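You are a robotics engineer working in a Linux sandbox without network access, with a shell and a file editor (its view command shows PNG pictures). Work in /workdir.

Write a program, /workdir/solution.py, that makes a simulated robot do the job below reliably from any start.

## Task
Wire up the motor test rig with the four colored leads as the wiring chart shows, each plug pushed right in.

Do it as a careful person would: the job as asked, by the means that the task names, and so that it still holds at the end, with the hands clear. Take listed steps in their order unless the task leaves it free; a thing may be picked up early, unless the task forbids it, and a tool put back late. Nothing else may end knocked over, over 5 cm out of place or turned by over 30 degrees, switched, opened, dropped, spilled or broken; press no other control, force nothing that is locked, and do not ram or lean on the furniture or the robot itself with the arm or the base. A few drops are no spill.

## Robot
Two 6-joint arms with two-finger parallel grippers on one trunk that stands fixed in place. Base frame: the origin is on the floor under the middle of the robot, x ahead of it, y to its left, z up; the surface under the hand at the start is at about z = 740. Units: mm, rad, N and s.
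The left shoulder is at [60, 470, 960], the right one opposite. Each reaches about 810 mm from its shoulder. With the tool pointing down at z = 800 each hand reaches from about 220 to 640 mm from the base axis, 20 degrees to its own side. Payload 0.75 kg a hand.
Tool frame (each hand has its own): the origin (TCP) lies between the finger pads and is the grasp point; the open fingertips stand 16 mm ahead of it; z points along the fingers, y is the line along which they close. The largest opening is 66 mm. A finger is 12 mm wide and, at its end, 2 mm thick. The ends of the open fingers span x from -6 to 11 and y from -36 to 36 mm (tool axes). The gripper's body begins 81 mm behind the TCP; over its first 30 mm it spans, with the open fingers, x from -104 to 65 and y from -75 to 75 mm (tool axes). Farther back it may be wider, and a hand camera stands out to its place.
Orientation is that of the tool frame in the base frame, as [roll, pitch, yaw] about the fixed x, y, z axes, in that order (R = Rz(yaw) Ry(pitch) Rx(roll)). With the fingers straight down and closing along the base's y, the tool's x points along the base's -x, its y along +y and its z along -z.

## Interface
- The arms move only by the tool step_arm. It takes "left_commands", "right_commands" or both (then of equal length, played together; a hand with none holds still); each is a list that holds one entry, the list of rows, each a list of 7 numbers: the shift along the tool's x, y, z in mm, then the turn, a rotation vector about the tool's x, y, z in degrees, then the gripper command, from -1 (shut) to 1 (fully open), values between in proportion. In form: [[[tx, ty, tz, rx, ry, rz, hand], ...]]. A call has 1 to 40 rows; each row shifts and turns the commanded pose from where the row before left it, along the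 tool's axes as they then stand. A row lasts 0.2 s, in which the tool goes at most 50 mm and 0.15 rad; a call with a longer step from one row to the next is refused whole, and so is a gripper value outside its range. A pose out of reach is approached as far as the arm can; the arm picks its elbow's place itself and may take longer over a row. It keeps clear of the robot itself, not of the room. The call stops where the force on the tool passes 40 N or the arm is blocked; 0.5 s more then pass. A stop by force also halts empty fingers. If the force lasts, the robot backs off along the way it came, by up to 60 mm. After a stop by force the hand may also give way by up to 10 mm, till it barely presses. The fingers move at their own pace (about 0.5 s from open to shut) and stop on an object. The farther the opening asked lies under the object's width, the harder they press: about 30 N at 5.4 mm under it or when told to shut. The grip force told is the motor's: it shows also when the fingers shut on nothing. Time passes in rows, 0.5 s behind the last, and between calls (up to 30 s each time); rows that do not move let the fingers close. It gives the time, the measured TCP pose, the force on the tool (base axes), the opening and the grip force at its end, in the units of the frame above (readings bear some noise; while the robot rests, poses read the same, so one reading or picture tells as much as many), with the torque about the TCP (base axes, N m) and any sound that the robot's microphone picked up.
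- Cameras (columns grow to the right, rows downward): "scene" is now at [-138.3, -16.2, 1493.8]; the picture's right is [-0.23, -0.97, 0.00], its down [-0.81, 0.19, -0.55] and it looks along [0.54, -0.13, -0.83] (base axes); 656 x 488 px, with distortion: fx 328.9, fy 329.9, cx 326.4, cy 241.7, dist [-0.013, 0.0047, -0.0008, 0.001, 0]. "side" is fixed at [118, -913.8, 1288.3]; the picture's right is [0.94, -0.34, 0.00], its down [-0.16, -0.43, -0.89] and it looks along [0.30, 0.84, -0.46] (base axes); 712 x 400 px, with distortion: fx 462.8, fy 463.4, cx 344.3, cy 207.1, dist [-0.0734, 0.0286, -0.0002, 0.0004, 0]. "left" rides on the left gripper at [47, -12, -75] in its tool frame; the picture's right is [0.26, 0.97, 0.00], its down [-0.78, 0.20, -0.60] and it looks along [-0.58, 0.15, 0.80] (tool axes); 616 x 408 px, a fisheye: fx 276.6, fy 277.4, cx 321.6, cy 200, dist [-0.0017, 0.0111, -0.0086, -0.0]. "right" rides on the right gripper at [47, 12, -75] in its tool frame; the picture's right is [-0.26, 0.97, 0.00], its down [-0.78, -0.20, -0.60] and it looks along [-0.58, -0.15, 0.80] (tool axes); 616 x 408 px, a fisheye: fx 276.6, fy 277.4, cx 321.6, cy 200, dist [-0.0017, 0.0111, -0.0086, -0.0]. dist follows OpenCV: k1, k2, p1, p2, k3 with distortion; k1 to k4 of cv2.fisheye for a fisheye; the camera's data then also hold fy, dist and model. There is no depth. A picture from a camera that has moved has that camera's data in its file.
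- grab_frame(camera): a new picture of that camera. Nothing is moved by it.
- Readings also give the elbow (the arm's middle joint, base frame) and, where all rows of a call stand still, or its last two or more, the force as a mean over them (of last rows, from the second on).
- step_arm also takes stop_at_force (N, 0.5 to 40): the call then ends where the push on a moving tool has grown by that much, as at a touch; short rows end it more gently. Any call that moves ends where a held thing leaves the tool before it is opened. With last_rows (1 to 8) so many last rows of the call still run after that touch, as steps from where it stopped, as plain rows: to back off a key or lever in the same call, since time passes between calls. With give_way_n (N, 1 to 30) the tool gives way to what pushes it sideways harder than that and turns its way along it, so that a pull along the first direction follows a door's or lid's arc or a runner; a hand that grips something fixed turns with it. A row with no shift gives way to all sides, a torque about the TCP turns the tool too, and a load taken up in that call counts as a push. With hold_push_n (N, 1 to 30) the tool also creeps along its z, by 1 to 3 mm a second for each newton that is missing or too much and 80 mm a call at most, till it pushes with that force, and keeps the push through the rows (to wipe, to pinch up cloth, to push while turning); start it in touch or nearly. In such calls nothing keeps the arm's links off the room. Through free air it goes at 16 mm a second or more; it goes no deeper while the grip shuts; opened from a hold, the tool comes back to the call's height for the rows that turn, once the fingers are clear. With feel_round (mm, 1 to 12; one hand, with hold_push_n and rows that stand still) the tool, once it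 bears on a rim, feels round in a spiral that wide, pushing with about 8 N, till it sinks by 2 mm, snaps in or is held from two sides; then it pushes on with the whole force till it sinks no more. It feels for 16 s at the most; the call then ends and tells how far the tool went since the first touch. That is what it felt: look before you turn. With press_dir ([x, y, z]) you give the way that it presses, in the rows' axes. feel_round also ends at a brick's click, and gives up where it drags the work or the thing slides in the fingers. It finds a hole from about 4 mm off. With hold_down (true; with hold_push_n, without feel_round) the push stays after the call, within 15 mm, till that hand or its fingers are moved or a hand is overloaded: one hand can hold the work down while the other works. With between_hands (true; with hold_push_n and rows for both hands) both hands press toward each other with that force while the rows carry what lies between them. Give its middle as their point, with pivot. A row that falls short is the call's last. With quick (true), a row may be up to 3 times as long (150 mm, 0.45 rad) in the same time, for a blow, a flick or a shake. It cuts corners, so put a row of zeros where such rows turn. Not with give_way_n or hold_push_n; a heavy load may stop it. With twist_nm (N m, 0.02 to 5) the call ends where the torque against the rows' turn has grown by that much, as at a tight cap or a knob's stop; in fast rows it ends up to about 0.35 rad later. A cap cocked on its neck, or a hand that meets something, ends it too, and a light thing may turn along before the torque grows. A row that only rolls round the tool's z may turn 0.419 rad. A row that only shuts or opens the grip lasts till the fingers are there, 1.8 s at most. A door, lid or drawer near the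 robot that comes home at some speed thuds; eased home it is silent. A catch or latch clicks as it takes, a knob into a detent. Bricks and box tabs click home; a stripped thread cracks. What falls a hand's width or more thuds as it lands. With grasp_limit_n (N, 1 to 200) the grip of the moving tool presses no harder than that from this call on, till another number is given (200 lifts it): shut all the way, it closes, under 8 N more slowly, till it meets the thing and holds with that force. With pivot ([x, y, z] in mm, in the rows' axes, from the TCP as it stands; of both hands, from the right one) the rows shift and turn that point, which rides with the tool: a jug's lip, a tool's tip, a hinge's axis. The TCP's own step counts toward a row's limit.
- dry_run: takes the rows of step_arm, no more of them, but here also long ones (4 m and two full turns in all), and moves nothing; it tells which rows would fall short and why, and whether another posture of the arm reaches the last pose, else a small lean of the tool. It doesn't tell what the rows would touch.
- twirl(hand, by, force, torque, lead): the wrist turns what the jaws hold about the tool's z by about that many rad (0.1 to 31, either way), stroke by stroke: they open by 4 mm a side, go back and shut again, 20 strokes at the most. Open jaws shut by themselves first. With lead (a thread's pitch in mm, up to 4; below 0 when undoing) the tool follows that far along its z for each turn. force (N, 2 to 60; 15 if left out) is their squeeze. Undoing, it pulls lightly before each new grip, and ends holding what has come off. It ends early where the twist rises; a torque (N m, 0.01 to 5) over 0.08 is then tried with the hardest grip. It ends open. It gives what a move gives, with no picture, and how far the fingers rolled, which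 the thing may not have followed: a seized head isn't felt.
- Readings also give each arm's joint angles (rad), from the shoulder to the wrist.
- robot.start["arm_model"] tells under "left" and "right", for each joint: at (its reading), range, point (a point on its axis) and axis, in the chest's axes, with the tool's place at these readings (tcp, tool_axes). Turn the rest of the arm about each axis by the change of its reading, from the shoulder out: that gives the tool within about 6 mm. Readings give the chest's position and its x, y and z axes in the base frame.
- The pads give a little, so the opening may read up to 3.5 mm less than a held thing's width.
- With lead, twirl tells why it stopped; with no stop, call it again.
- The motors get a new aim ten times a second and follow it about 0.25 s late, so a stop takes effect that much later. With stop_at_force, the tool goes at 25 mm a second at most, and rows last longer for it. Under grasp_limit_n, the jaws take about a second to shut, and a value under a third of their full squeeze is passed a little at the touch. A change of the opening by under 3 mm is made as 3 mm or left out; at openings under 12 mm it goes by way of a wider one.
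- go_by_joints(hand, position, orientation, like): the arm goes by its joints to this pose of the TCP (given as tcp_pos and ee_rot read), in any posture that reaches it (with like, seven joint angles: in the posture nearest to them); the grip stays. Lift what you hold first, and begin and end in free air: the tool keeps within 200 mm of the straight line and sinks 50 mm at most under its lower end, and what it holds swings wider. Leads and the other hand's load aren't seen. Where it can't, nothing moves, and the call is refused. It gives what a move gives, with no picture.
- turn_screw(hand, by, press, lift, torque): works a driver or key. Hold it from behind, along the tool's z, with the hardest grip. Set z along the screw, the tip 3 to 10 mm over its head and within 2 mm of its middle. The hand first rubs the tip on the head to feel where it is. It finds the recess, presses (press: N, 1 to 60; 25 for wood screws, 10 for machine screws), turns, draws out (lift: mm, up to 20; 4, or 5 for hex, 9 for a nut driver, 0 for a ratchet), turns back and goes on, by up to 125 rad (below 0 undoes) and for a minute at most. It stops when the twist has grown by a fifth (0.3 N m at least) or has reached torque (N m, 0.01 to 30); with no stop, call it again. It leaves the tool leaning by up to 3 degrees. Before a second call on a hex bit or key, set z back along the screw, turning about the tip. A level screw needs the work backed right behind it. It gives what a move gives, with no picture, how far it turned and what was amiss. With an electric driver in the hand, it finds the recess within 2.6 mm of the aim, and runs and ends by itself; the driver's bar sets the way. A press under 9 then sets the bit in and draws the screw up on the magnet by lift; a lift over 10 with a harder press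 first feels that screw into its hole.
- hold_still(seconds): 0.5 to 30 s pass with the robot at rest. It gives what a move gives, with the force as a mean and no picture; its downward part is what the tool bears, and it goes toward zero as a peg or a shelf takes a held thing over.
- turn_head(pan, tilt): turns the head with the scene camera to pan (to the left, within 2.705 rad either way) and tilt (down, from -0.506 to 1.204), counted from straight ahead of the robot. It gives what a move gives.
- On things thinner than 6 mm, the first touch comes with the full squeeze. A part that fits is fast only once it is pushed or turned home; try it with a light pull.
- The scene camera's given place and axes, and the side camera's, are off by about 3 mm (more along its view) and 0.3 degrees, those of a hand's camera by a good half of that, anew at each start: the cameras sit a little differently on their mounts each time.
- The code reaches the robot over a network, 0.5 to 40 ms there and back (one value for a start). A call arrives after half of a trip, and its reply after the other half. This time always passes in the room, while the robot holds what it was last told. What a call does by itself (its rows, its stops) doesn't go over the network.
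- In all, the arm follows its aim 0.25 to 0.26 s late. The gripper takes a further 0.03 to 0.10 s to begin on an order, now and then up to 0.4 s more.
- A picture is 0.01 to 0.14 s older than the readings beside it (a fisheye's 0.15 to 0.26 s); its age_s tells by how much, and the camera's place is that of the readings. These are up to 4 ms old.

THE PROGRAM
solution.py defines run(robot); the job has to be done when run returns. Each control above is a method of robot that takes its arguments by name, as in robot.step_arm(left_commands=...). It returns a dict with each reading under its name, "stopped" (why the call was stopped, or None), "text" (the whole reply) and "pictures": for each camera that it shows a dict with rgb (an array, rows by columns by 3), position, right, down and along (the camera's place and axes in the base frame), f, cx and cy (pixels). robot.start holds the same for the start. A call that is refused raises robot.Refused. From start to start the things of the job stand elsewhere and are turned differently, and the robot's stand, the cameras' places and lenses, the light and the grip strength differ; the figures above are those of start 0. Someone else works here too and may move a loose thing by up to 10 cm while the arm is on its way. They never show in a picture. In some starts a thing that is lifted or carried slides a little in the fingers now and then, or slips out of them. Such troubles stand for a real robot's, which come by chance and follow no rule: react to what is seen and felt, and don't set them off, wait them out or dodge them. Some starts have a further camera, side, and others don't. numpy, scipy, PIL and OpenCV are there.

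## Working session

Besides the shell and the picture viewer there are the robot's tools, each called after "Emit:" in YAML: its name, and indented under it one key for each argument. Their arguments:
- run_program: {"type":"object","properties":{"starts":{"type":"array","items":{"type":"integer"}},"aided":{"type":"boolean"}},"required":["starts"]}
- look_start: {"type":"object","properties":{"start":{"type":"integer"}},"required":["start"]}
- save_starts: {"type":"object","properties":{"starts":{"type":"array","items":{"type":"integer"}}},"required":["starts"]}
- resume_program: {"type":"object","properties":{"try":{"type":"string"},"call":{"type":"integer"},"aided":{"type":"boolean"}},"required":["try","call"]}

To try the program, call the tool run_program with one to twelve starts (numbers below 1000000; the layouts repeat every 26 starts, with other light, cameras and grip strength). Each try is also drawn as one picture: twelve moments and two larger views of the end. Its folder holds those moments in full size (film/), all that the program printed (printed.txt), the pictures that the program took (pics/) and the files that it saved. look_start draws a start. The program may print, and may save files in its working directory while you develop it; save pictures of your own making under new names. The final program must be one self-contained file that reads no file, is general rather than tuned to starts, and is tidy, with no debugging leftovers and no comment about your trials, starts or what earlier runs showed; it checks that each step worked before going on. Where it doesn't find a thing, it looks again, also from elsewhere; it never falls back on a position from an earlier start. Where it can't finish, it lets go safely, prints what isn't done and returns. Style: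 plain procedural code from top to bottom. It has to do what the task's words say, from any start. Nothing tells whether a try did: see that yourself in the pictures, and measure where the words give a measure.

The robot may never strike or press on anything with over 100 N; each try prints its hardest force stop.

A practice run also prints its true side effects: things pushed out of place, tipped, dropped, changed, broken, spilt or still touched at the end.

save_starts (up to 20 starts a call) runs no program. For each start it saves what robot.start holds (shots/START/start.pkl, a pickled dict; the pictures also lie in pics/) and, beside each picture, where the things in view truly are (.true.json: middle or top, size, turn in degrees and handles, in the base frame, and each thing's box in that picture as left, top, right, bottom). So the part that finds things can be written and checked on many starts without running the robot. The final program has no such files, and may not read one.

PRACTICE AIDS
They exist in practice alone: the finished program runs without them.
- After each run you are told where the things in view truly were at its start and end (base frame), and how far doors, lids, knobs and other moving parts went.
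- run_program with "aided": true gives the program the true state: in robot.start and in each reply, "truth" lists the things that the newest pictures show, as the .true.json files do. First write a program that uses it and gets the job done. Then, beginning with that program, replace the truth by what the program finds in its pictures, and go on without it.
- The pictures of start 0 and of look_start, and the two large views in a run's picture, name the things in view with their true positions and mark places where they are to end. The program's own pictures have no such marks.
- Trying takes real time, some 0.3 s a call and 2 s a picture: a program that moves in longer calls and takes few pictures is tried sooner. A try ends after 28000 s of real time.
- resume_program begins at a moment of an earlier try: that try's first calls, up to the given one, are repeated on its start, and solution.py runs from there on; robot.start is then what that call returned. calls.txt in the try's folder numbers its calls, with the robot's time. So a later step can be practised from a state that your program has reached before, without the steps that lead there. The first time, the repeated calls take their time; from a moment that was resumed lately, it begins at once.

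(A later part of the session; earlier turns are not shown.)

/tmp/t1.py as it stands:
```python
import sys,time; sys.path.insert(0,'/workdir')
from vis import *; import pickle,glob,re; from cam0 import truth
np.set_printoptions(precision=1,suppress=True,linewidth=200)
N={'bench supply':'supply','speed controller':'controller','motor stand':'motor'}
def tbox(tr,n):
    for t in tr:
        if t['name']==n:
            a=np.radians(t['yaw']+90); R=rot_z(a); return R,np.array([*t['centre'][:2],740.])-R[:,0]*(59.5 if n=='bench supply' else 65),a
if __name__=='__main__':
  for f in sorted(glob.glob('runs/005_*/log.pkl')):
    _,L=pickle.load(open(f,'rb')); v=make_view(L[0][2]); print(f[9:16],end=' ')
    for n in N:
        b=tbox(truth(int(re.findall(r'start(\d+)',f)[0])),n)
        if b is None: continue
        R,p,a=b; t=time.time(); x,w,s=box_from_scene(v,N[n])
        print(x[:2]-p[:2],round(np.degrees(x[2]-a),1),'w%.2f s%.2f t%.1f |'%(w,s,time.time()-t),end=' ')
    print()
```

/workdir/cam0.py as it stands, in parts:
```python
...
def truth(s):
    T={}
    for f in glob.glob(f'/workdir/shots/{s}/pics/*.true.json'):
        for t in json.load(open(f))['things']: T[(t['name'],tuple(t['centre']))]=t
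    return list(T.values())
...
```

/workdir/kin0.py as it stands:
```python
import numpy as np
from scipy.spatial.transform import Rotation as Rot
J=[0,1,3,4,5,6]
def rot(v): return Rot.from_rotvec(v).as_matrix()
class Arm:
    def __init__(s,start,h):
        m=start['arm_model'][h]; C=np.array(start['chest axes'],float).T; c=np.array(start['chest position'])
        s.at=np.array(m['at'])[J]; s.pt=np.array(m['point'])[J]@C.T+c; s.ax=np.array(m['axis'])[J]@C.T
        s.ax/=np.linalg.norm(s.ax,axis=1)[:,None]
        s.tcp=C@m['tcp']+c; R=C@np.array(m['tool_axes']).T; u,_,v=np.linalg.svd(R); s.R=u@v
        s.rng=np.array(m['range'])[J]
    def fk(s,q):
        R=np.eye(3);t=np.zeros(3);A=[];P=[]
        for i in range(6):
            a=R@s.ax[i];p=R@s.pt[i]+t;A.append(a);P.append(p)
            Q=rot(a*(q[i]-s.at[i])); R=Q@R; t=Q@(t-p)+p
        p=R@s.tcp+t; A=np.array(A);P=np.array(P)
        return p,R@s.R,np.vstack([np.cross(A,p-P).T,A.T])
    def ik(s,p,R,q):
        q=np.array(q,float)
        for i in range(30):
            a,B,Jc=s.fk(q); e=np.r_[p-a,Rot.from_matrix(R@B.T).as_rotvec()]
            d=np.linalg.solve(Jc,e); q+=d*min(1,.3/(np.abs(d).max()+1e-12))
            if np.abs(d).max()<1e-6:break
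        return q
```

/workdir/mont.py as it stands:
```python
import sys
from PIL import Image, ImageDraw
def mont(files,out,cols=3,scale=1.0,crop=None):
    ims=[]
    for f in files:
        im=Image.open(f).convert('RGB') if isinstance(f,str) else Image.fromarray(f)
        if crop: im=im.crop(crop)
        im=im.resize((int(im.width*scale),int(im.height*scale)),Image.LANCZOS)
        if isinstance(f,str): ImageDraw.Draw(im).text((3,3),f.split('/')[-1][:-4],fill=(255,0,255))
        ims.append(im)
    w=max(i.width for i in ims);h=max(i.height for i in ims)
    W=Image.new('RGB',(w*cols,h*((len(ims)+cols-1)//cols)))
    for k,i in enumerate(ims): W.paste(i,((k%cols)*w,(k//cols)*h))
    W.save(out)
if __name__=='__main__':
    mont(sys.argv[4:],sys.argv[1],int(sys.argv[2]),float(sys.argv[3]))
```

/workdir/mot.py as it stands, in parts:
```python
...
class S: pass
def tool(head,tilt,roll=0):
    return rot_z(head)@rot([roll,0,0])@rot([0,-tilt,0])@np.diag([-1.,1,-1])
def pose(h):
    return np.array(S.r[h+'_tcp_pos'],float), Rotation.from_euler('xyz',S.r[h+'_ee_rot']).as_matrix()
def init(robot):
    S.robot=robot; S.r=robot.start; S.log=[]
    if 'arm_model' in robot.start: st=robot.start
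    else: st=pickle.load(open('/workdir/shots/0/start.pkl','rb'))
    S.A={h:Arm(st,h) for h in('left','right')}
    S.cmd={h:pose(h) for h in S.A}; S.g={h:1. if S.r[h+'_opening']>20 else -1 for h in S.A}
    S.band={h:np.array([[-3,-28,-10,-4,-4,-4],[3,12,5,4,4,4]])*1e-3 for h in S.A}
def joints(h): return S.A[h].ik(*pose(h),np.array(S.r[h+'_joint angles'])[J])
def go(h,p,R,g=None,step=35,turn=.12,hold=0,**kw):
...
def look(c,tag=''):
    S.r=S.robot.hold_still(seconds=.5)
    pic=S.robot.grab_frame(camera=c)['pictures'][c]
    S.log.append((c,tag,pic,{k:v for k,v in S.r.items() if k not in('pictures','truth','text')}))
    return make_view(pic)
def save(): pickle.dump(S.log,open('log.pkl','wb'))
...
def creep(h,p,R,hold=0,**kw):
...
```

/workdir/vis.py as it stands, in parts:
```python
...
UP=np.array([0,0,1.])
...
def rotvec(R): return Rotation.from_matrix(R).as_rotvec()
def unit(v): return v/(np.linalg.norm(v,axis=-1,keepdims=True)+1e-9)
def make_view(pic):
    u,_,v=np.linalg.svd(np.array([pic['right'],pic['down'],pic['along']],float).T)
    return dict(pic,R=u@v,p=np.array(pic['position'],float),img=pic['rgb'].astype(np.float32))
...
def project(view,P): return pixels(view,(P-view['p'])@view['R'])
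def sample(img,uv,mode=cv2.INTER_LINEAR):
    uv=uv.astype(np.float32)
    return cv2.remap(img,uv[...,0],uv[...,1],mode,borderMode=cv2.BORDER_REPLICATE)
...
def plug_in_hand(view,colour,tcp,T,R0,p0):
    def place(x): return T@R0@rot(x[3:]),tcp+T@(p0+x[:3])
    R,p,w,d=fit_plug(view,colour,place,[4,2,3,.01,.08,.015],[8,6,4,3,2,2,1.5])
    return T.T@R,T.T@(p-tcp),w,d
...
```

```bash
cd /workdir
cat > solution.py <<'E'
import sys; sys.path.insert(0,'/workdir')
from mot import *
def run(robot):
    init(robot); h='right'
    R,s,T,tip,Rh,ph,S.cmd,S.band=pickle.load(open('/workdir/runs/010_start0/state.pkl','rb'))
    s=s+R@[6,0,-5]
    def show(i):
        p,Q=pose(h); print(i,(p+Q@tip-s)@R,np.array(S.r[h+'_contact_force'])@R,S.r['t'],[l[:90] for l in S.r['text'].split('\n') if not l.startswith(('left','right','chest','head','t:'))])
    for dy,dz in((0,2),(2,0),(0,-2),(-2,0),(0,3.5),(3.5,0),(0,-3.5),(-3.5,0)):
        for d in(-16,-12,-8,-4): creep(h,s+R@[d,dy,dz]-T@tip,T)
        print((dy,dz),(pose(h)[0]+pose(h)[1]@tip-s)@R,S.r['t'])
        S.r=robot.step_arm(right_commands=[[[0,0,0,0,0,0,-1]]*5],hold_push_n=12,feel_round=5,press_dir=[float(x) for x in Rh[:,0]])
        show(''); S.cmd[h]=pose(h); keys=list(S.r)
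        p,Q=pose(h); creep(h,p-R[:,0]*10,Q); creep(h,p-R[:,0]*25,Q)
        v=look(h,'out'); R1,p1,w1,d1=plug_in_hand(v,'blue',*pose(h),Rh,ph); print('   plug',p1,np.degrees(rotvec(Rh.T@R1)),round(w1,2))
    print(keys)
    save()
E
```

```text
(no output)
```

Emit:
resume_program:
  try: "010_start0"
  call: 43

```text
start 0: the program ran to its end; ended at 213 s after 72 calls; force stops 0; side effects: rig blue lead b is still touched; picture: runs/014_start0/film.png
truly, at the start (base frame, mm): red lead middle [295.0, -43.0, 744.0]; red plug middle [400.0, 11.0, 745.0], turned -85.0 degrees; red plug middle [407.0, -79.0, 745.0], turned -85.0 degrees; black lead middle [343.0, -412.0, 743.0]; black plug middle [441.0, -349.0, 745.0], turned -80.0 degrees; black plug middle [458.0, -437.0, 745.0], turned -80.0 degrees; yellow lead middle [312.0, 26.0, 743.0]; yellow plug middle [426.0, 53.0, 745.0], turned -99.0 degrees; yellow plug middle [412.0, -36.0, 745.0], turned -99.0 degrees; blue lead middle [359.0, -179.0, 743.0]; blue plug middle [459.0, -117.0, 745.0], turned -81.0 degrees; blue plug middle [473.0, -206.0, 745.0], turned -81.0 degrees; bench supply middle [590.0, 99.0, 796.0], turned -89.0 degrees; speed controller middle [584.0, -95.0, 789.0], turned -90.0 degrees; motor stand middle [630.0, -294.0, 806.0], turned -84.0 degrees; distance sensor middle [468.0, 375.0, 763.0], turned -90.0 degrees
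truly, at the end (base frame, mm): red lead middle [295.0, -43.0, 744.0]; red plug middle [400.0, 11.0, 745.0], turned -85.0 degrees; red plug middle [407.0, -79.0, 745.0], turned -85.0 degrees; black lead middle [343.0, -412.0, 743.0]; black plug middle [441.0, -349.0, 745.0], turned -80.0 degrees; black plug middle [458.0, -437.0, 745.0], turned -80.0 degrees; yellow lead middle [312.0, 26.0, 743.0]; yellow plug middle [426.0, 53.0, 745.0], turned -99.0 degrees; yellow plug middle [412.0, -36.0, 745.0], turned -99.0 degrees; blue lead middle [454.0, -261.0, 743.0]; blue plug middle [466.0, -120.0, 745.0], turned -32.0 degrees; blue plug middle [571.0, -293.0, 784.0], turned -83.0 degrees; motor stand middle [658.0, -298.0, 806.0], turned -85.0 degrees; speed controller middle [584.0, -95.0, 789.0], turned -90.0 degrees; rover controller middle [339.0, 403.0, 749.0], turned -98.0 degrees; gear motor middle [338.0, 498.0, 751.0], turned -175.0 degrees
(0, 2) [-3.8 -0.2  1.5] 46.7
 [13.7 -0.7 -0.6] [-3.5 -0.1  5.6] 49.7 ['the right tool went since the first touch: [7.1, 1.0, -0.4]', 'stopped in row 5 (right hand): it sank and bears again, or is held from two sides; the com']
   plug [ 2.4 -1.2 22.8] [ 0.  -2.9  0.2] 0.52
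(2, 0) [-3.3  2.2 -0.8] 55.3
 [ 5.   4.8 -6.1] [-16.9   4.    4.2] 72.6 ['the right tool went since the first touch: [4.5, 0.6, -1.1]']
   plug [ 1.6 -2.3 24.4] [-0.   0.3 -0. ] 0.4
(0, -2) [  6.  -10.2   0.7] 78.2
 [ 23.6 -24.9   5.1] [-2.3 -0.8  2.9] 96.1 ['the right tool went since the first touch: [20.7, -14.1, 5.7]', 'stopped in row 5 (right hand): it sank and bears again, or is held from two sides; the com']
   plug [ 2.1 -1.5 22.9] [0.  3.5 0.8] 0.3
(-2, 0) [-2.5 -1.5 -0.8] 101.6
 [33.5  0.3 -3. ] [-4.1 -0.4  2.8] 117.6 ['the right tool went since the first touch: [10.8, 1.3, -0.1]', 'stopped in row 5 (right hand): it sank and bears again, or is held from two sides; the com']
   plug [ 2.8 -1.1 23. ] [0.  1.5 0.2] 0.3
(0, 3.5) [-3.   0.2  2.3] 123.2
 [40.4  1.7 -1.6] [-2.9 -0.3  4. ] 134.4 ['the right tool went since the first touch: [6.3, 1.1, -2.3]', 'stopped in row 5 (right hand): it sank and bears again, or is held from two sides; the com']
   plug [ 1.8 -2.2 23.6] [-0.  0.  0.] 0.19
(3.5, 0) [-3.1  4.9 -0.6] 140.1
 [45.6  6.6 -1.3] [-17.    2.6   3.6] 160.0 ['the right tool went since the first touch: [4.2, 0.0, 0.5]']
   plug [ 1.3 -0.7 24.1] [-0.  -0.2 -0.1] 0.2
(0, -3.5) [ 9.2 -8.8  3.5] 165.9
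 [50.4 -7.2  6.8] [-1.2  0.8  1. ] 184.6 ['the right tool went since the first touch: [6.1, 0.0, 4.6]', 'stopped in row 5 (right hand): it sank and bears again, or is held from two sides; the com']
   plug [ 2.1 -0.9 23.5] [ 0.  -0.4 -0.1] 0.12
(-3.5, 0) [-2.5 -2.2 -0.2] 190.4
 [53.8 -1.7 -0.4] [-17.1   4.5   6.9] 210.9 ['the right tool went since the first touch: [3.3, -0.4, 1.7]']
   plug [ 0.9 -1.9 22.9] [0.  0.7 0.1] 0.21
['stopped', 'text', 't', 'left_tcp_pos', 'left_ee_rot', 'left_contact_force', 'left_mean force', 'left_wrist_torque', 'left_opening', 'left_gripper_force', 'left_joint angles', 'left_elbow', 'right_tcp_pos', 'right_ee_rot', 'right_contact_force', 'right_mean force', 'right_wrist_torque', 'right_opening', 'right_gripper_force', 'right_joint angles', 'right_elbow', "right joints allow a turn about the tool's z of", 'the right tool went since the first touch', 'chest position', 'chest axes', 'head pan, tilt', 'pictures']
```

```bash
cd /workdir
cat > solution.py <<'E'
import sys; sys.path.insert(0,'/workdir')
from mot import *
def run(robot):
    init(robot); h='right'
    r=robot.dry_run(right_commands=[[[0,0,0,0,0,0,1]]]); print(r['text'],list(r))
    go('left',[300,420,1000],tool(0,.26),step=45)
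    D=[]; rng=np.random.default_rng(0)
    for h,c in(('right',[430,-200,860]),('left',[400,80,860])):
        go(h,c,tool(0,.4)); A=S.A[h]; q0=joints(h)
        for i in range(25):
            qc=q0+rng.uniform(-1,1,6)*[.01,.04,.02,.02,.02,.02]
            go(h,*A.fk(qc)[:2],hold=3); q=joints(h); Jc=A.fk(q)[2]
            D.append((qc,q,np.array(S.r[h+'_joint angles'])[J],Jc.T@np.r_[np.array(S.r[h+'_mean force'])/1000,S.r[h+'_wrist_torque']]))
        go(h,[300,420 if h=='left' else -420,1000],tool(0,.26),step=45)
    pickle.dump(D,open('D.pkl','wb'))
    h='right'
    for yaw in(-.35,1.22):
        for g in(-.7,1):
            go(h,[250,-600,1000],tool(yaw,0),g=g,hold=3); look('side')
    save()
E
```

```text
(no output)
```

Emit:
run_program:
  starts: [0]

```text
start 0: the program ran to its end; ended at 93 s after 68 calls; force stops 0; side effects: none; picture: runs/015_start0/film.png
truly, at the start (base frame, mm): red lead middle [295.0, -43.0, 744.0]; red plug middle [400.0, 11.0, 745.0], turned -85.0 degrees; red plug middle [407.0, -79.0, 745.0], turned -85.0 degrees; black lead middle [343.0, -412.0, 743.0]; black plug middle [441.0, -349.0, 745.0], turned -80.0 degrees; black plug middle [458.0, -437.0, 745.0], turned -80.0 degrees; yellow lead middle [312.0, 26.0, 743.0]; yellow plug middle [426.0, 53.0, 745.0], turned -99.0 degrees; yellow plug middle [412.0, -36.0, 745.0], turned -99.0 degrees; blue lead middle [359.0, -179.0, 743.0]; blue plug middle [459.0, -117.0, 745.0], turned -81.0 degrees; blue plug middle [473.0, -206.0, 745.0], turned -81.0 degrees; bench supply middle [590.0, 99.0, 796.0], turned -89.0 degrees; speed controller middle [584.0, -95.0, 789.0], turned -90.0 degrees; motor stand middle [630.0, -294.0, 806.0], turned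 -84.0 degrees; distance sensor middle [468.0, 375.0, 763.0], turned -90.0 degrees
truly, at the end (base frame, mm): red lead middle [295.0, -43.0, 744.0]; red plug middle [400.0, 11.0, 745.0], turned -85.0 degrees; red plug middle [407.0, -79.0, 745.0], turned -85.0 degrees; black lead middle [343.0, -412.0, 743.0]; black plug middle [441.0, -349.0, 745.0], turned -80.0 degrees; black plug middle [458.0, -437.0, 745.0], turned -80.0 degrees; yellow lead middle [312.0, 26.0, 743.0]; yellow plug middle [426.0, 53.0, 745.0], turned -99.0 degrees; yellow plug middle [412.0, -36.0, 745.0], turned -99.0 degrees; blue lead middle [359.0, -179.0, 743.0]; blue plug middle [459.0, -117.0, 745.0], turned -81.0 degrees; blue plug middle [473.0, -206.0, 745.0], turned -81.0 degrees; rover controller middle [339.0, 403.0, 749.0], turned -98.0 degrees; gear motor middle [338.0, 498.0, 751.0], turned -175.0 degrees; distance sensor middle [468.0, 375.0, 763.0], turned -90.0 degrees; lithium cell middle [474.0, 432.0, 755.0], turned -90.0 degrees
every row is in reach ['stopped', 'text', 'every row is in reach', 'pictures']
```

```bash
cd /workdir && cat > /tmp/b.py <<'E'
import sys; sys.path.insert(0,'/workdir')
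from mot import *
from mont import mont
np.set_printoptions(precision=2)
D=np.array(pickle.load(open('runs/015_start0/D.pkl','rb')))
for d in(D[:25],D[25:]):
    for j in range(6):
        lag=(d[:,0,j]-d[:,1,j]); k,b=np.polyfit(lag,d[:,3,j],1); res=d[:,3,j]-k*lag-b
        print(j,'kp %.1f bias %.1f mrad res %.1f mrad'%(-k,-b/k*1e3,res.std()/abs(k)*1e3),'lag',np.round(np.sort(lag*1e3)[[0,2,6,12,18,22,24]],1),'q-qread %.2f'%((d[:,1,j]-d[:,2,j]).std()*1e3))
L=pickle.load(open('runs/015_start0/log.pkl','rb')); ims=[]
for c,t,pic,r in L:
    v=make_view(pic); S.r=r; p,T=pose('right')
    s=unit(p-v['p'])@T; ax=0 if abs(s[0])<abs(s[1]) else 1
    G=np.stack(np.meshgrid(np.arange(-120,120,.5),np.arange(-170,40,.5)),-1)
    P=p+G[...,:1]*T[:,ax]+G[...,1:]*T[:,2]
    im=(255*(sample(v['img'],project(v,P),cv2.INTER_CUBIC).clip(0,255)/255)**.55).astype(np.uint8)
    for k in range(0,480,40): im[::4,k]=(255,0,0)
    for k in range(20,420,40): im[k,::4]=(255,0,0)
    cv2.circle(im,(240,340),3,(0,255,0),-1); ims.append(im); print(s,ax,r['right_opening'])
mont(ims,'v/a.png',4,1.0)
E
python /tmp/b.py
```

```text
0 kp 31.9 bias -0.2 mrad res 6.9 mrad lag [-4.  -3.1 -2.   0.2  2.   2.6  3.6] q-qread 0.85
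1 kp 43.1 bias 0.4 mrad res 12.9 mrad lag [-24.8 -23.4 -22.1   3.7   9.4  13.4  14.9] q-qread 0.49
2 kp 157.8 bias -3.3 mrad res 4.5 mrad lag [-16.7 -13.1  -7.7  -1.6   1.2   4.6   6.8] q-qread 1.21
3 kp 11.7 bias 6.0 mrad res 9.8 mrad lag [-3.7 -0.7  2.8  5.7  7.8 11.1 12.2] q-qread 1.55
4 kp 39.7 bias -2.1 mrad res 16.0 mrad lag [-9.3 -5.7 -4.  -1.9  0.6  5.1  6.2] q-qread 1.07
5 kp 1.2 bias 1.1 mrad res 30.9 mrad lag [-10.3  -9.3  -7.4  -3.    0.8   2.7   8.6] q-qread 1.58
0 kp 28.2 bias 1.2 mrad res 10.6 mrad lag [-3.7 -2.9 -1.8  0.9  3.3  4.8  5.8] q-qread 0.57
1 kp 29.2 bias 5.4 mrad res 25.5 mrad lag [-27.  -24.5 -20.5  -0.3  14.9  16.8  22.4] q-qread 0.78
2 kp 184.0 bias 0.2 mrad res 4.3 mrad lag [-12.9  -8.5  -5.4  -0.7   5.3  10.2  11.2] q-qread 1.37
3 kp 3.0 bias 3.3 mrad res 49.6 mrad lag [-11.4  -7.9  -5.   -2.8  -1.8   0.3   2.3] q-qread 0.86
4 kp -33.2 bias -0.1 mrad res 26.2 mrad lag [-8.5 -7.6 -3.3 -2.4 -0.2  2.9  5.3] q-qread 0.99
5 kp 3.5 bias 4.7 mrad res 9.2 mrad lag [-9.7 -4.3 -0.9  2.2  4.1  8.3  9. ] q-qread 1.24
[-0.03  0.75  0.66] 0 9.4
[-0.03  0.75  0.66] 0 66.0
[-0.75 -0.03  0.66] 1 9.2
[-0.75 -0.04  0.66] 1 65.5
```

View /workdir/v/a.png

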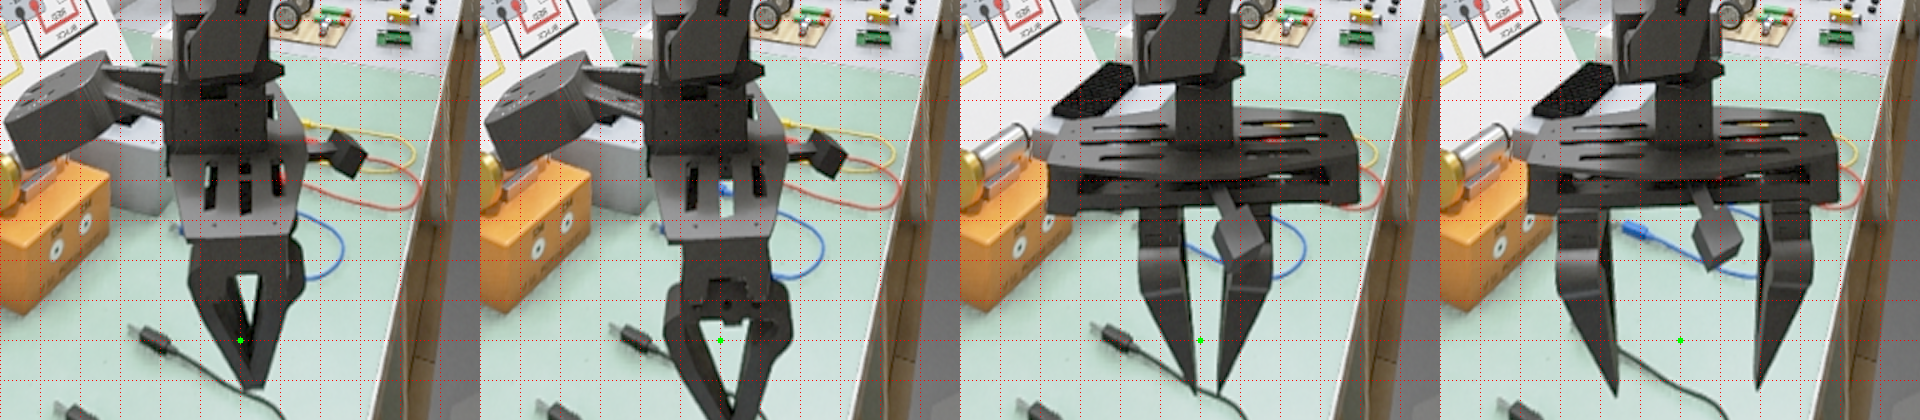

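```bash
cd /workdir
cat > solution.py <<'E'
import sys; sys.path.insert(0,'/workdir')
from mot import *
def run(robot):
    init(robot); h='right'
    R,s,T,tip,Rh,ph,_,S.band=pickle.load(open('/workdir/runs/010_start0/state.pkl','rb'))
    s=s+R@[6,0,-5]
    def show(i):
        p,Q=pose(h); print(i,(p+Q@tip-s)@R,np.degrees(rotvec(Q@T.T))@R,np.array(S.r[h+'_contact_force'])@R,S.r['t'],[l[:150] for l in S.r['text'].split('\n') if not l.startswith(('left','right','chest','head','t:'))],S.r.get('heard'))
    show(0); d=[float(x) for x in Rh[:,0]]; u=T.T@UP*2; l=T.T@R[:,1]*2
    wig=[[*map(float,k*w),0,0,0,-1] for w in(u,l) for k in(1,1,-1,-1,-1,-1,1,1)]
    for f in(8,11,14,17,20,24,28):
        try: S.r=robot.step_arm(right_commands=[wig],hold_push_n=f,press_dir=d)
        except robot.Refused as e: print(e); break
        show(f)
    look(h,'push')
    save()
E
```

```text
(no output)
```

Emit:
resume_program:
  try: "012_start0"
  call: 58

```text
start 0: the program ran to its end; ended at 79 s after 9 calls; force stops 1, the hardest at 40 N; side effects: rig blue lead b is still touched; picture: runs/016_start0/film.png
truly, at the start (base frame, mm): red lead middle [295.0, -43.0, 744.0]; red plug middle [400.0, 11.0, 745.0], turned -85.0 degrees; red plug middle [407.0, -79.0, 745.0], turned -85.0 degrees; black lead middle [343.0, -412.0, 743.0]; black plug middle [441.0, -349.0, 745.0], turned -80.0 degrees; black plug middle [458.0, -437.0, 745.0], turned -80.0 degrees; yellow lead middle [312.0, 26.0, 743.0]; yellow plug middle [426.0, 53.0, 745.0], turned -99.0 degrees; yellow plug middle [412.0, -36.0, 745.0], turned -99.0 degrees; blue lead middle [359.0, -179.0, 743.0]; blue plug middle [459.0, -117.0, 745.0], turned -81.0 degrees; blue plug middle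 [473.0, -206.0, 745.0], turned -81.0 degrees; bench supply middle [590.0, 99.0, 796.0], turned -89.0 degrees; speed controller middle [584.0, -95.0, 789.0], turned -90.0 degrees; motor stand middle [630.0, -294.0, 806.0], turned -84.0 degrees; distance sensor middle [468.0, 375.0, 763.0], turned -90.0 degrees
truly, at the end (base frame, mm): red lead middle [295.0, -43.0, 744.0]; red plug middle [400.0, 11.0, 745.0], turned -85.0 degrees; red plug middle [407.0, -79.0, 745.0], turned -85.0 degrees; black lead middle [343.0, -412.0, 743.0]; black plug middle [441.0, -349.0, 745.0], turned -80.0 degrees; black plug middle [458.0, -437.0, 745.0], turned -80.0 degrees; yellow lead middle [312.0, 26.0, 743.0]; yellow plug middle [426.0, 53.0, 745.0], turned -99.0 degrees; yellow plug middle [412.0, -36.0, 745.0], turned -99.0 degrees; blue lead middle [414.0, -243.0, 752.0]; blue plug middle [465.0, -119.0, 745.0], turned -47.0 degrees; blue plug middle [546.0, -280.0, 779.0], turned -84.0 degrees; motor stand middle [630.0, -294.0, 806.0], turned -84.0 degrees; speed controller middle [584.0, -95.0, 789.0], turned -90.0 degrees; rover controller middle [339.0, 403.0, 749.0], turned -98.0 degrees; gear motor middle [338.0, 498.0, 751.0], turned -175.0 degrees
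0 [ 7.6 -1.  -0.3] [-0.   0.3 -0.3] [-8.3 -2.8  1.6] 54.3 [] None
8 [13.6 -1.  -0.6] [ 0.1  0.5 -0.2] [-18.7  -5.4   9.9] 58.0 [] None
11 [13.8 -0.9 -1.1] [ 0.   0.7 -0.2] [-21.   -4.9  10.2] 61.8 [] None
14 [14.3 -0.7 -1.9] [ 0.   1.1 -0.2] [-25.3  -5.   12. ] 65.5 [] None
17 [15.4 -0.9 -2.6] [-0.1  1.3 -0.2] [-30.4  -5.5  13.4] 69.2 [] None
20 [16.9 -0.7 -3.6] [-0.1  1.6 -0.2] [-32.   -6.8  14.2] 73.0 [] None
24 [18.7 -0.4 -4.8] [-0.1  1.9 -0.2] [-35.2  -6.9  13.7] 76.7 [] None
28 [20.  -0.6 -5.7] [-0.3  2.3 -0.4] [-3.6  0.   7.5] 78.3 ['stops so far: 1, the hardest at 40 N', 'stopped in row 6 (right hand): the force on the tool passed its limit at 40 N (the readings are from after the stop); the commanded pose is now the me'] None
```

```bash
cd /workdir && cat > solution.py <<'E'
import sys; sys.path.insert(0,'/workdir')
from mot import *
def run(robot):
    init(robot); h='right'
    R,s,T,tip,Rh,ph,_,S.band=pickle.load(open('/workdir/runs/010_start0/state.pkl','rb'))
    s=s+R@[6,0,-5]; c0=S.cmd[h][0]
    def show(i):
        p,Q=pose(h); print(i,(S.cmd[h][0]-c0)@R,(p+Q@tip-s)@R,np.degrees(rotvec(Q@T.T))@R,np.array(S.r[h+'_contact_force'])@R,[l[:150] for l in S.r['text'].split('\n') if not l.startswith(('left','right','chest','head','t:'))])
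    show(0)
    for f in range(12,34,1):
        F=np.array(S.r.get(h+'_mean force',S.r[h+'_contact_force']))@R
        d=np.clip((F-[-f,-2,1])/[3,4,3],-2.5,2.5)
        go(h,S.cmd[h][0]+R@d,S.cmd[h][1],hold=3); show(f)
        if 'snap' in S.r['text']: break
    look(h,'push')
    save()
E
```

```text
(no output)
```

Emit:
resume_program:
  try: "012_start0"
  call: 58

```text
start 0: the program ran to its end; ended at 75 s after 17 calls; force stops 0; side effects: rig blue lead b is still touched; picture: runs/017_start0/film.png
truly, at the start (base frame, mm): red lead middle [295.0, -43.0, 744.0]; red plug middle [400.0, 11.0, 745.0], turned -85.0 degrees; red plug middle [407.0, -79.0, 745.0], turned -85.0 degrees; black lead middle [343.0, -412.0, 743.0]; black plug middle [441.0, -349.0, 745.0], turned -80.0 degrees; black plug middle [458.0, -437.0, 745.0], turned -80.0 degrees; yellow lead middle [312.0, 26.0, 743.0]; yellow plug middle [426.0, 53.0, 745.0], turned -99.0 degrees; yellow plug middle [412.0, -36.0, 745.0], turned -99.0 degrees; blue lead middle [359.0, -179.0, 743.0]; blue plug middle [459.0, -117.0, 745.0], turned -81.0 degrees; blue plug middle [473.0, -206.0, 745.0], turned -81.0 degrees; bench supply middle [590.0, 99.0, 796.0], turned -89.0 degrees; speed controller middle [584.0, -95.0, 789.0], turned -90.0 degrees; motor stand middle [630.0, -294.0, 806.0], turned -84.0 degrees; distance sensor middle [468.0, 375.0, 763.0], turned -90.0 degrees
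truly, at the end (base frame, mm): red lead middle [295.0, -43.0, 744.0]; red plug middle [400.0, 11.0, 745.0], turned -85.0 degrees; red plug middle [407.0, -79.0, 745.0], turned -85.0 degrees; black lead middle [343.0, -412.0, 743.0]; black plug middle [441.0, -349.0, 745.0], turned -80.0 degrees; black plug middle [458.0, -437.0, 745.0], turned -80.0 degrees; yellow lead middle [312.0, 26.0, 743.0]; yellow plug middle [426.0, 53.0, 745.0], turned -99.0 degrees; yellow plug middle [412.0, -36.0, 745.0], turned -99.0 degrees; blue lead middle [417.0, -244.0, 753.0]; blue plug middle [465.0, -119.0, 745.0], turned -47.0 degrees; blue plug middle [551.0, -280.0, 780.0], turned -84.0 degrees; motor stand middle [630.0, -294.0, 806.0], turned -84.0 degrees; speed controller middle [584.0, -95.0, 789.0], turned -90.0 degrees; rover controller middle [339.0, 403.0, 749.0], turned -98.0 degrees; gear motor middle [338.0, 498.0, 751.0], turned -175.0 degrees
0 [0. 0. 0.] [ 7.6 -1.  -0.3] [-0.   0.3 -0.3] [-8.3 -2.8  1.6] []
12 [ 1.2 -0.2  0.2] [ 9.4 -1.1  0.1] [-0.   0.1 -0.2] [-8.3 -4.1  1.9] []
13 [ 2.7 -0.5  0.9] [10.6 -1.3 -0.1] [-0.   0.1 -0.1] [-8.7 -2.8  1.2] []
14 [ 4.3 -0.6  1. ] [11.7 -1.1 -0.3] [ 0.   0.2 -0.1] [-12.   -3.8   2.3] []
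15 [ 5.5 -0.8  1.4] [12.3 -0.9 -0.1] [-0.   0.3 -0.1] [-13.9  -2.8   3.8] []
16 [ 6.3 -1.2  2.4] [12.4 -0.9 -0.2] [-0.   0.5 -0.1] [-13.8  -2.8   3.2] []
17 [ 7.3 -1.5  3.1] [12.5 -0.7 -0.1] [-0.   0.6  0. ] [-14.6  -3.    2.1] []
18 [ 8.6 -1.7  3.7] [12.9 -1.  -0.2] [-0.   0.7 -0.1] [-15.7  -3.4   3.3] []
19 [ 9.6 -1.9  4.5] [13.2 -1.  -0.2] [-0.1  0.9 -0. ] [-17.5  -3.    3.3] []
20 [10.4 -2.2  5.4] [13.2 -1.  -0.2] [-0.1  1.  -0.1] [-16.9  -3.2   3.1] []
21 [11.7 -2.5  5.9] [13.3 -0.7 -0.3] [-0.1  1.2  0.1] [-18.7  -3.    3.2] []
22 [12.8 -2.8  6.8] [13.5 -0.5 -0.3] [-0.1  1.3  0.1] [-20.   -2.6   3.2] []
23 [13.7 -2.9  7.6] [14.3 -0.5 -0.5] [-0.1  1.4  0.1] [-22.   -2.2   5. ] []
24 [14.5 -3.4  8.8] [14.3 -0.4 -0.5] [-0.2  1.7  0.2] [-21.9  -2.7   2.4] []
25 [15.4 -3.6  9.5] [16.2 -0.4 -0.1] [-0.2  1.5  0.3] [-15.1  -1.4  -0.5] []
26 [17.9 -3.4  9.4] [18.3 -0.3 -0.4] [-0.1  1.7  0.1] [-21.9  -1.8   1.6] ['heard: snap']
```

```bash
cd /workdir
cat > /tmp/b.py <<'E'
import sys; sys.path.insert(0,'/tmp')
from t1 import *
from mont import mont
for s in range(26):
    tr=truth(s); B={N[n]:tbox(tr,n) for n in N}
    so=lambda n,y,x=0:None if B[n] is None else B[n][1]+B[n][0]@[x,y,0]
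    d=lambda a,b:-1 if a is None or b is None else round(np.linalg.norm(a-b))
    P=[t for t in tr if t['name'].endswith('plug')]
    m=min([np.linalg.norm(np.subtract(a['centre'],b['centre'])) for a in P for b in P if a is not b]+[999])
    print(s,{n[0]:None if b is None else (int(b[1][0]),int(b[1][1]),int(np.degrees(b[2]))) for n,b in B.items()},'black',d(so('supply',22,-42),so('controller',28,-42)),'yel',d(so('motor',-22,-42),so('controller',-28,-42)),'plugs',len(P),'min',round(m),'z',max(t['centre'][2] for t in P))
ims=[]
for f in sorted(glob.glob('runs/005_*/log.pkl')):
    _,L=pickle.load(open(f,'rb')); ims.append(L[0][2]['rgb'])
mont(ims[:6],'v/a.png',3,2.2,(180,60,480,300))
E
python /tmp/b.py
```

```text
0 {'s': (530, 97, 1), 'c': (519, -95, 0), 'm': (565, -300, 6)} black 187 yel 210 plugs 8 min 43 z 745.0
1 {'s': (459, 105, -1), 'c': (469, -84, -3), 'm': (490, -296, -3)} black 183 yel 207 plugs 8 min 62 z 745.0
2 {'s': (514, 180, 23), 'c': (467, -5, -1), 'm': (504, -201, -13)} black 167 yel 183 plugs 8 min 89 z 745.0
3 {'s': (509, 192, 5), 'c': (498, 1, 1), 'm': (485, -207, -26)} black 182 yel 183 plugs 8 min 40 z 745.0
4 {'s': (490, 112, -7), 'c': (495, -90, 2), 'm': (503, -277, -10)} black 203 yel 172 plugs 8 min 69 z 746.0
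5 {'s': (470, 202, -5), 'c': (460, -7, -7), 'm': (493, -203, -14)} black 202 yel 188 plugs 8 min 73 z 745.0
6 {'s': (558, 133, 2), 'c': (533, -51, -11), 'm': (530, -250, -21)} black 172 yel 185 plugs 8 min 42 z 745.0
7 {'s': (537, 155, 1), 'c': (541, -42, -8), 'm': None} black 187 yel -1 plugs 8 min 51 z 746.0
8 {'s': (489, 202, 3), 'c': (483, 11, 1), 'm': (453, -184, 1)} black 184 yel 192 plugs 8 min 77 z 745.0
9 {'s': (455, 257, -7), 'c': (449, 55, -3), 'm': (452, -154, -14)} black 199 yel 195 plugs 8 min 53 z 745.0
10 {'s': (484, 238, 0), 'c': (490, 39, -1), 'm': (511, -155, -2)} black 192 yel 189 plugs 8 min 54 z 745.0
11 {'s': (503, 191, 10), 'c': (500, -3, -1), 'm': (497, -201, -18)} black 181 yel 179 plugs 8 min 65 z 745.0
12 {'s': (517, 108, 5), 'c': (534, -98, 0), 'm': (548, -309, -9)} black 198 yel 199 plugs 8 min 46 z 746.0
13 {'s': (466, 156, 5), 'c': (471, -49, 7), 'm': (486, -230, -18)} black 202 yel 156 plugs 8 min 35 z 745.0
14 {'s': (542, 206, -11), 'c': (507, 0, 1), 'm': (533, -197, 0)} black 212 yel 193 plugs 8 min 44 z 745.0
15 {'s': (510, 212, -4), 'c': (515, 1, -9), 'm': (513, -204, -2)} black 202 yel 205 plugs 8 min 47 z 745.0
16 {'s': (546, 210, 11), 'c': (523, 0, -2), 'm': None} black 196 yel -1 plugs 8 min 43 z 745.0
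17 {'s': (506, 138, 2), 'c': (512, -58, 1), 'm': (492, -248, -1)} black 190 yel 184 plugs 8 min 46 z 745.0
18 {'s': (507, 250, 34), 'c': (494, 46, 7), 'm': (489, -150, -4)} black 177 yel 183 plugs 8 min 50 z 745.0
19 {'s': (552, 314, -10), 'c': (534, 102, 0), 'm': (549, -109, -4)} black 215 yel 203 plugs 8 min 40 z 746.0
20 {'s': (502, 207, 6), 'c': (487, 9, -1), 'm': (490, -202, 1)} black 188 yel 207 plugs 8 min 60 z 746.0
21 {'s': (527, 141, 16), 'c': (556, -62, 3), 'm': (524, -259, -22)} black 190 yel 176 plugs 8 min 85 z 745.0
22 {'s': (477, 209, 3), 'c': (484, 2, 0), 'm': (519, -205, -11)} black 200 yel 196 plugs 8 min 69 z 746.0
23 {'s': (559, 248, -4), 'c': (522, 50, 0), 'm': (560, -141, -6)} black 199 yel 184 plugs 8 min 75 z 745.0
24 {'s': (522, 234, 5), 'c': (534, 52, 0), 'm': (543, -138, 4)} black 174 yel 188 plugs 8 min 55 z 745.0
25 {'s': (486, 189, 16), 'c': (491, -15, 5), 'm': (471, -208, -2)} black 191 yel 184 plugs 8 min 46 z 745.0
```

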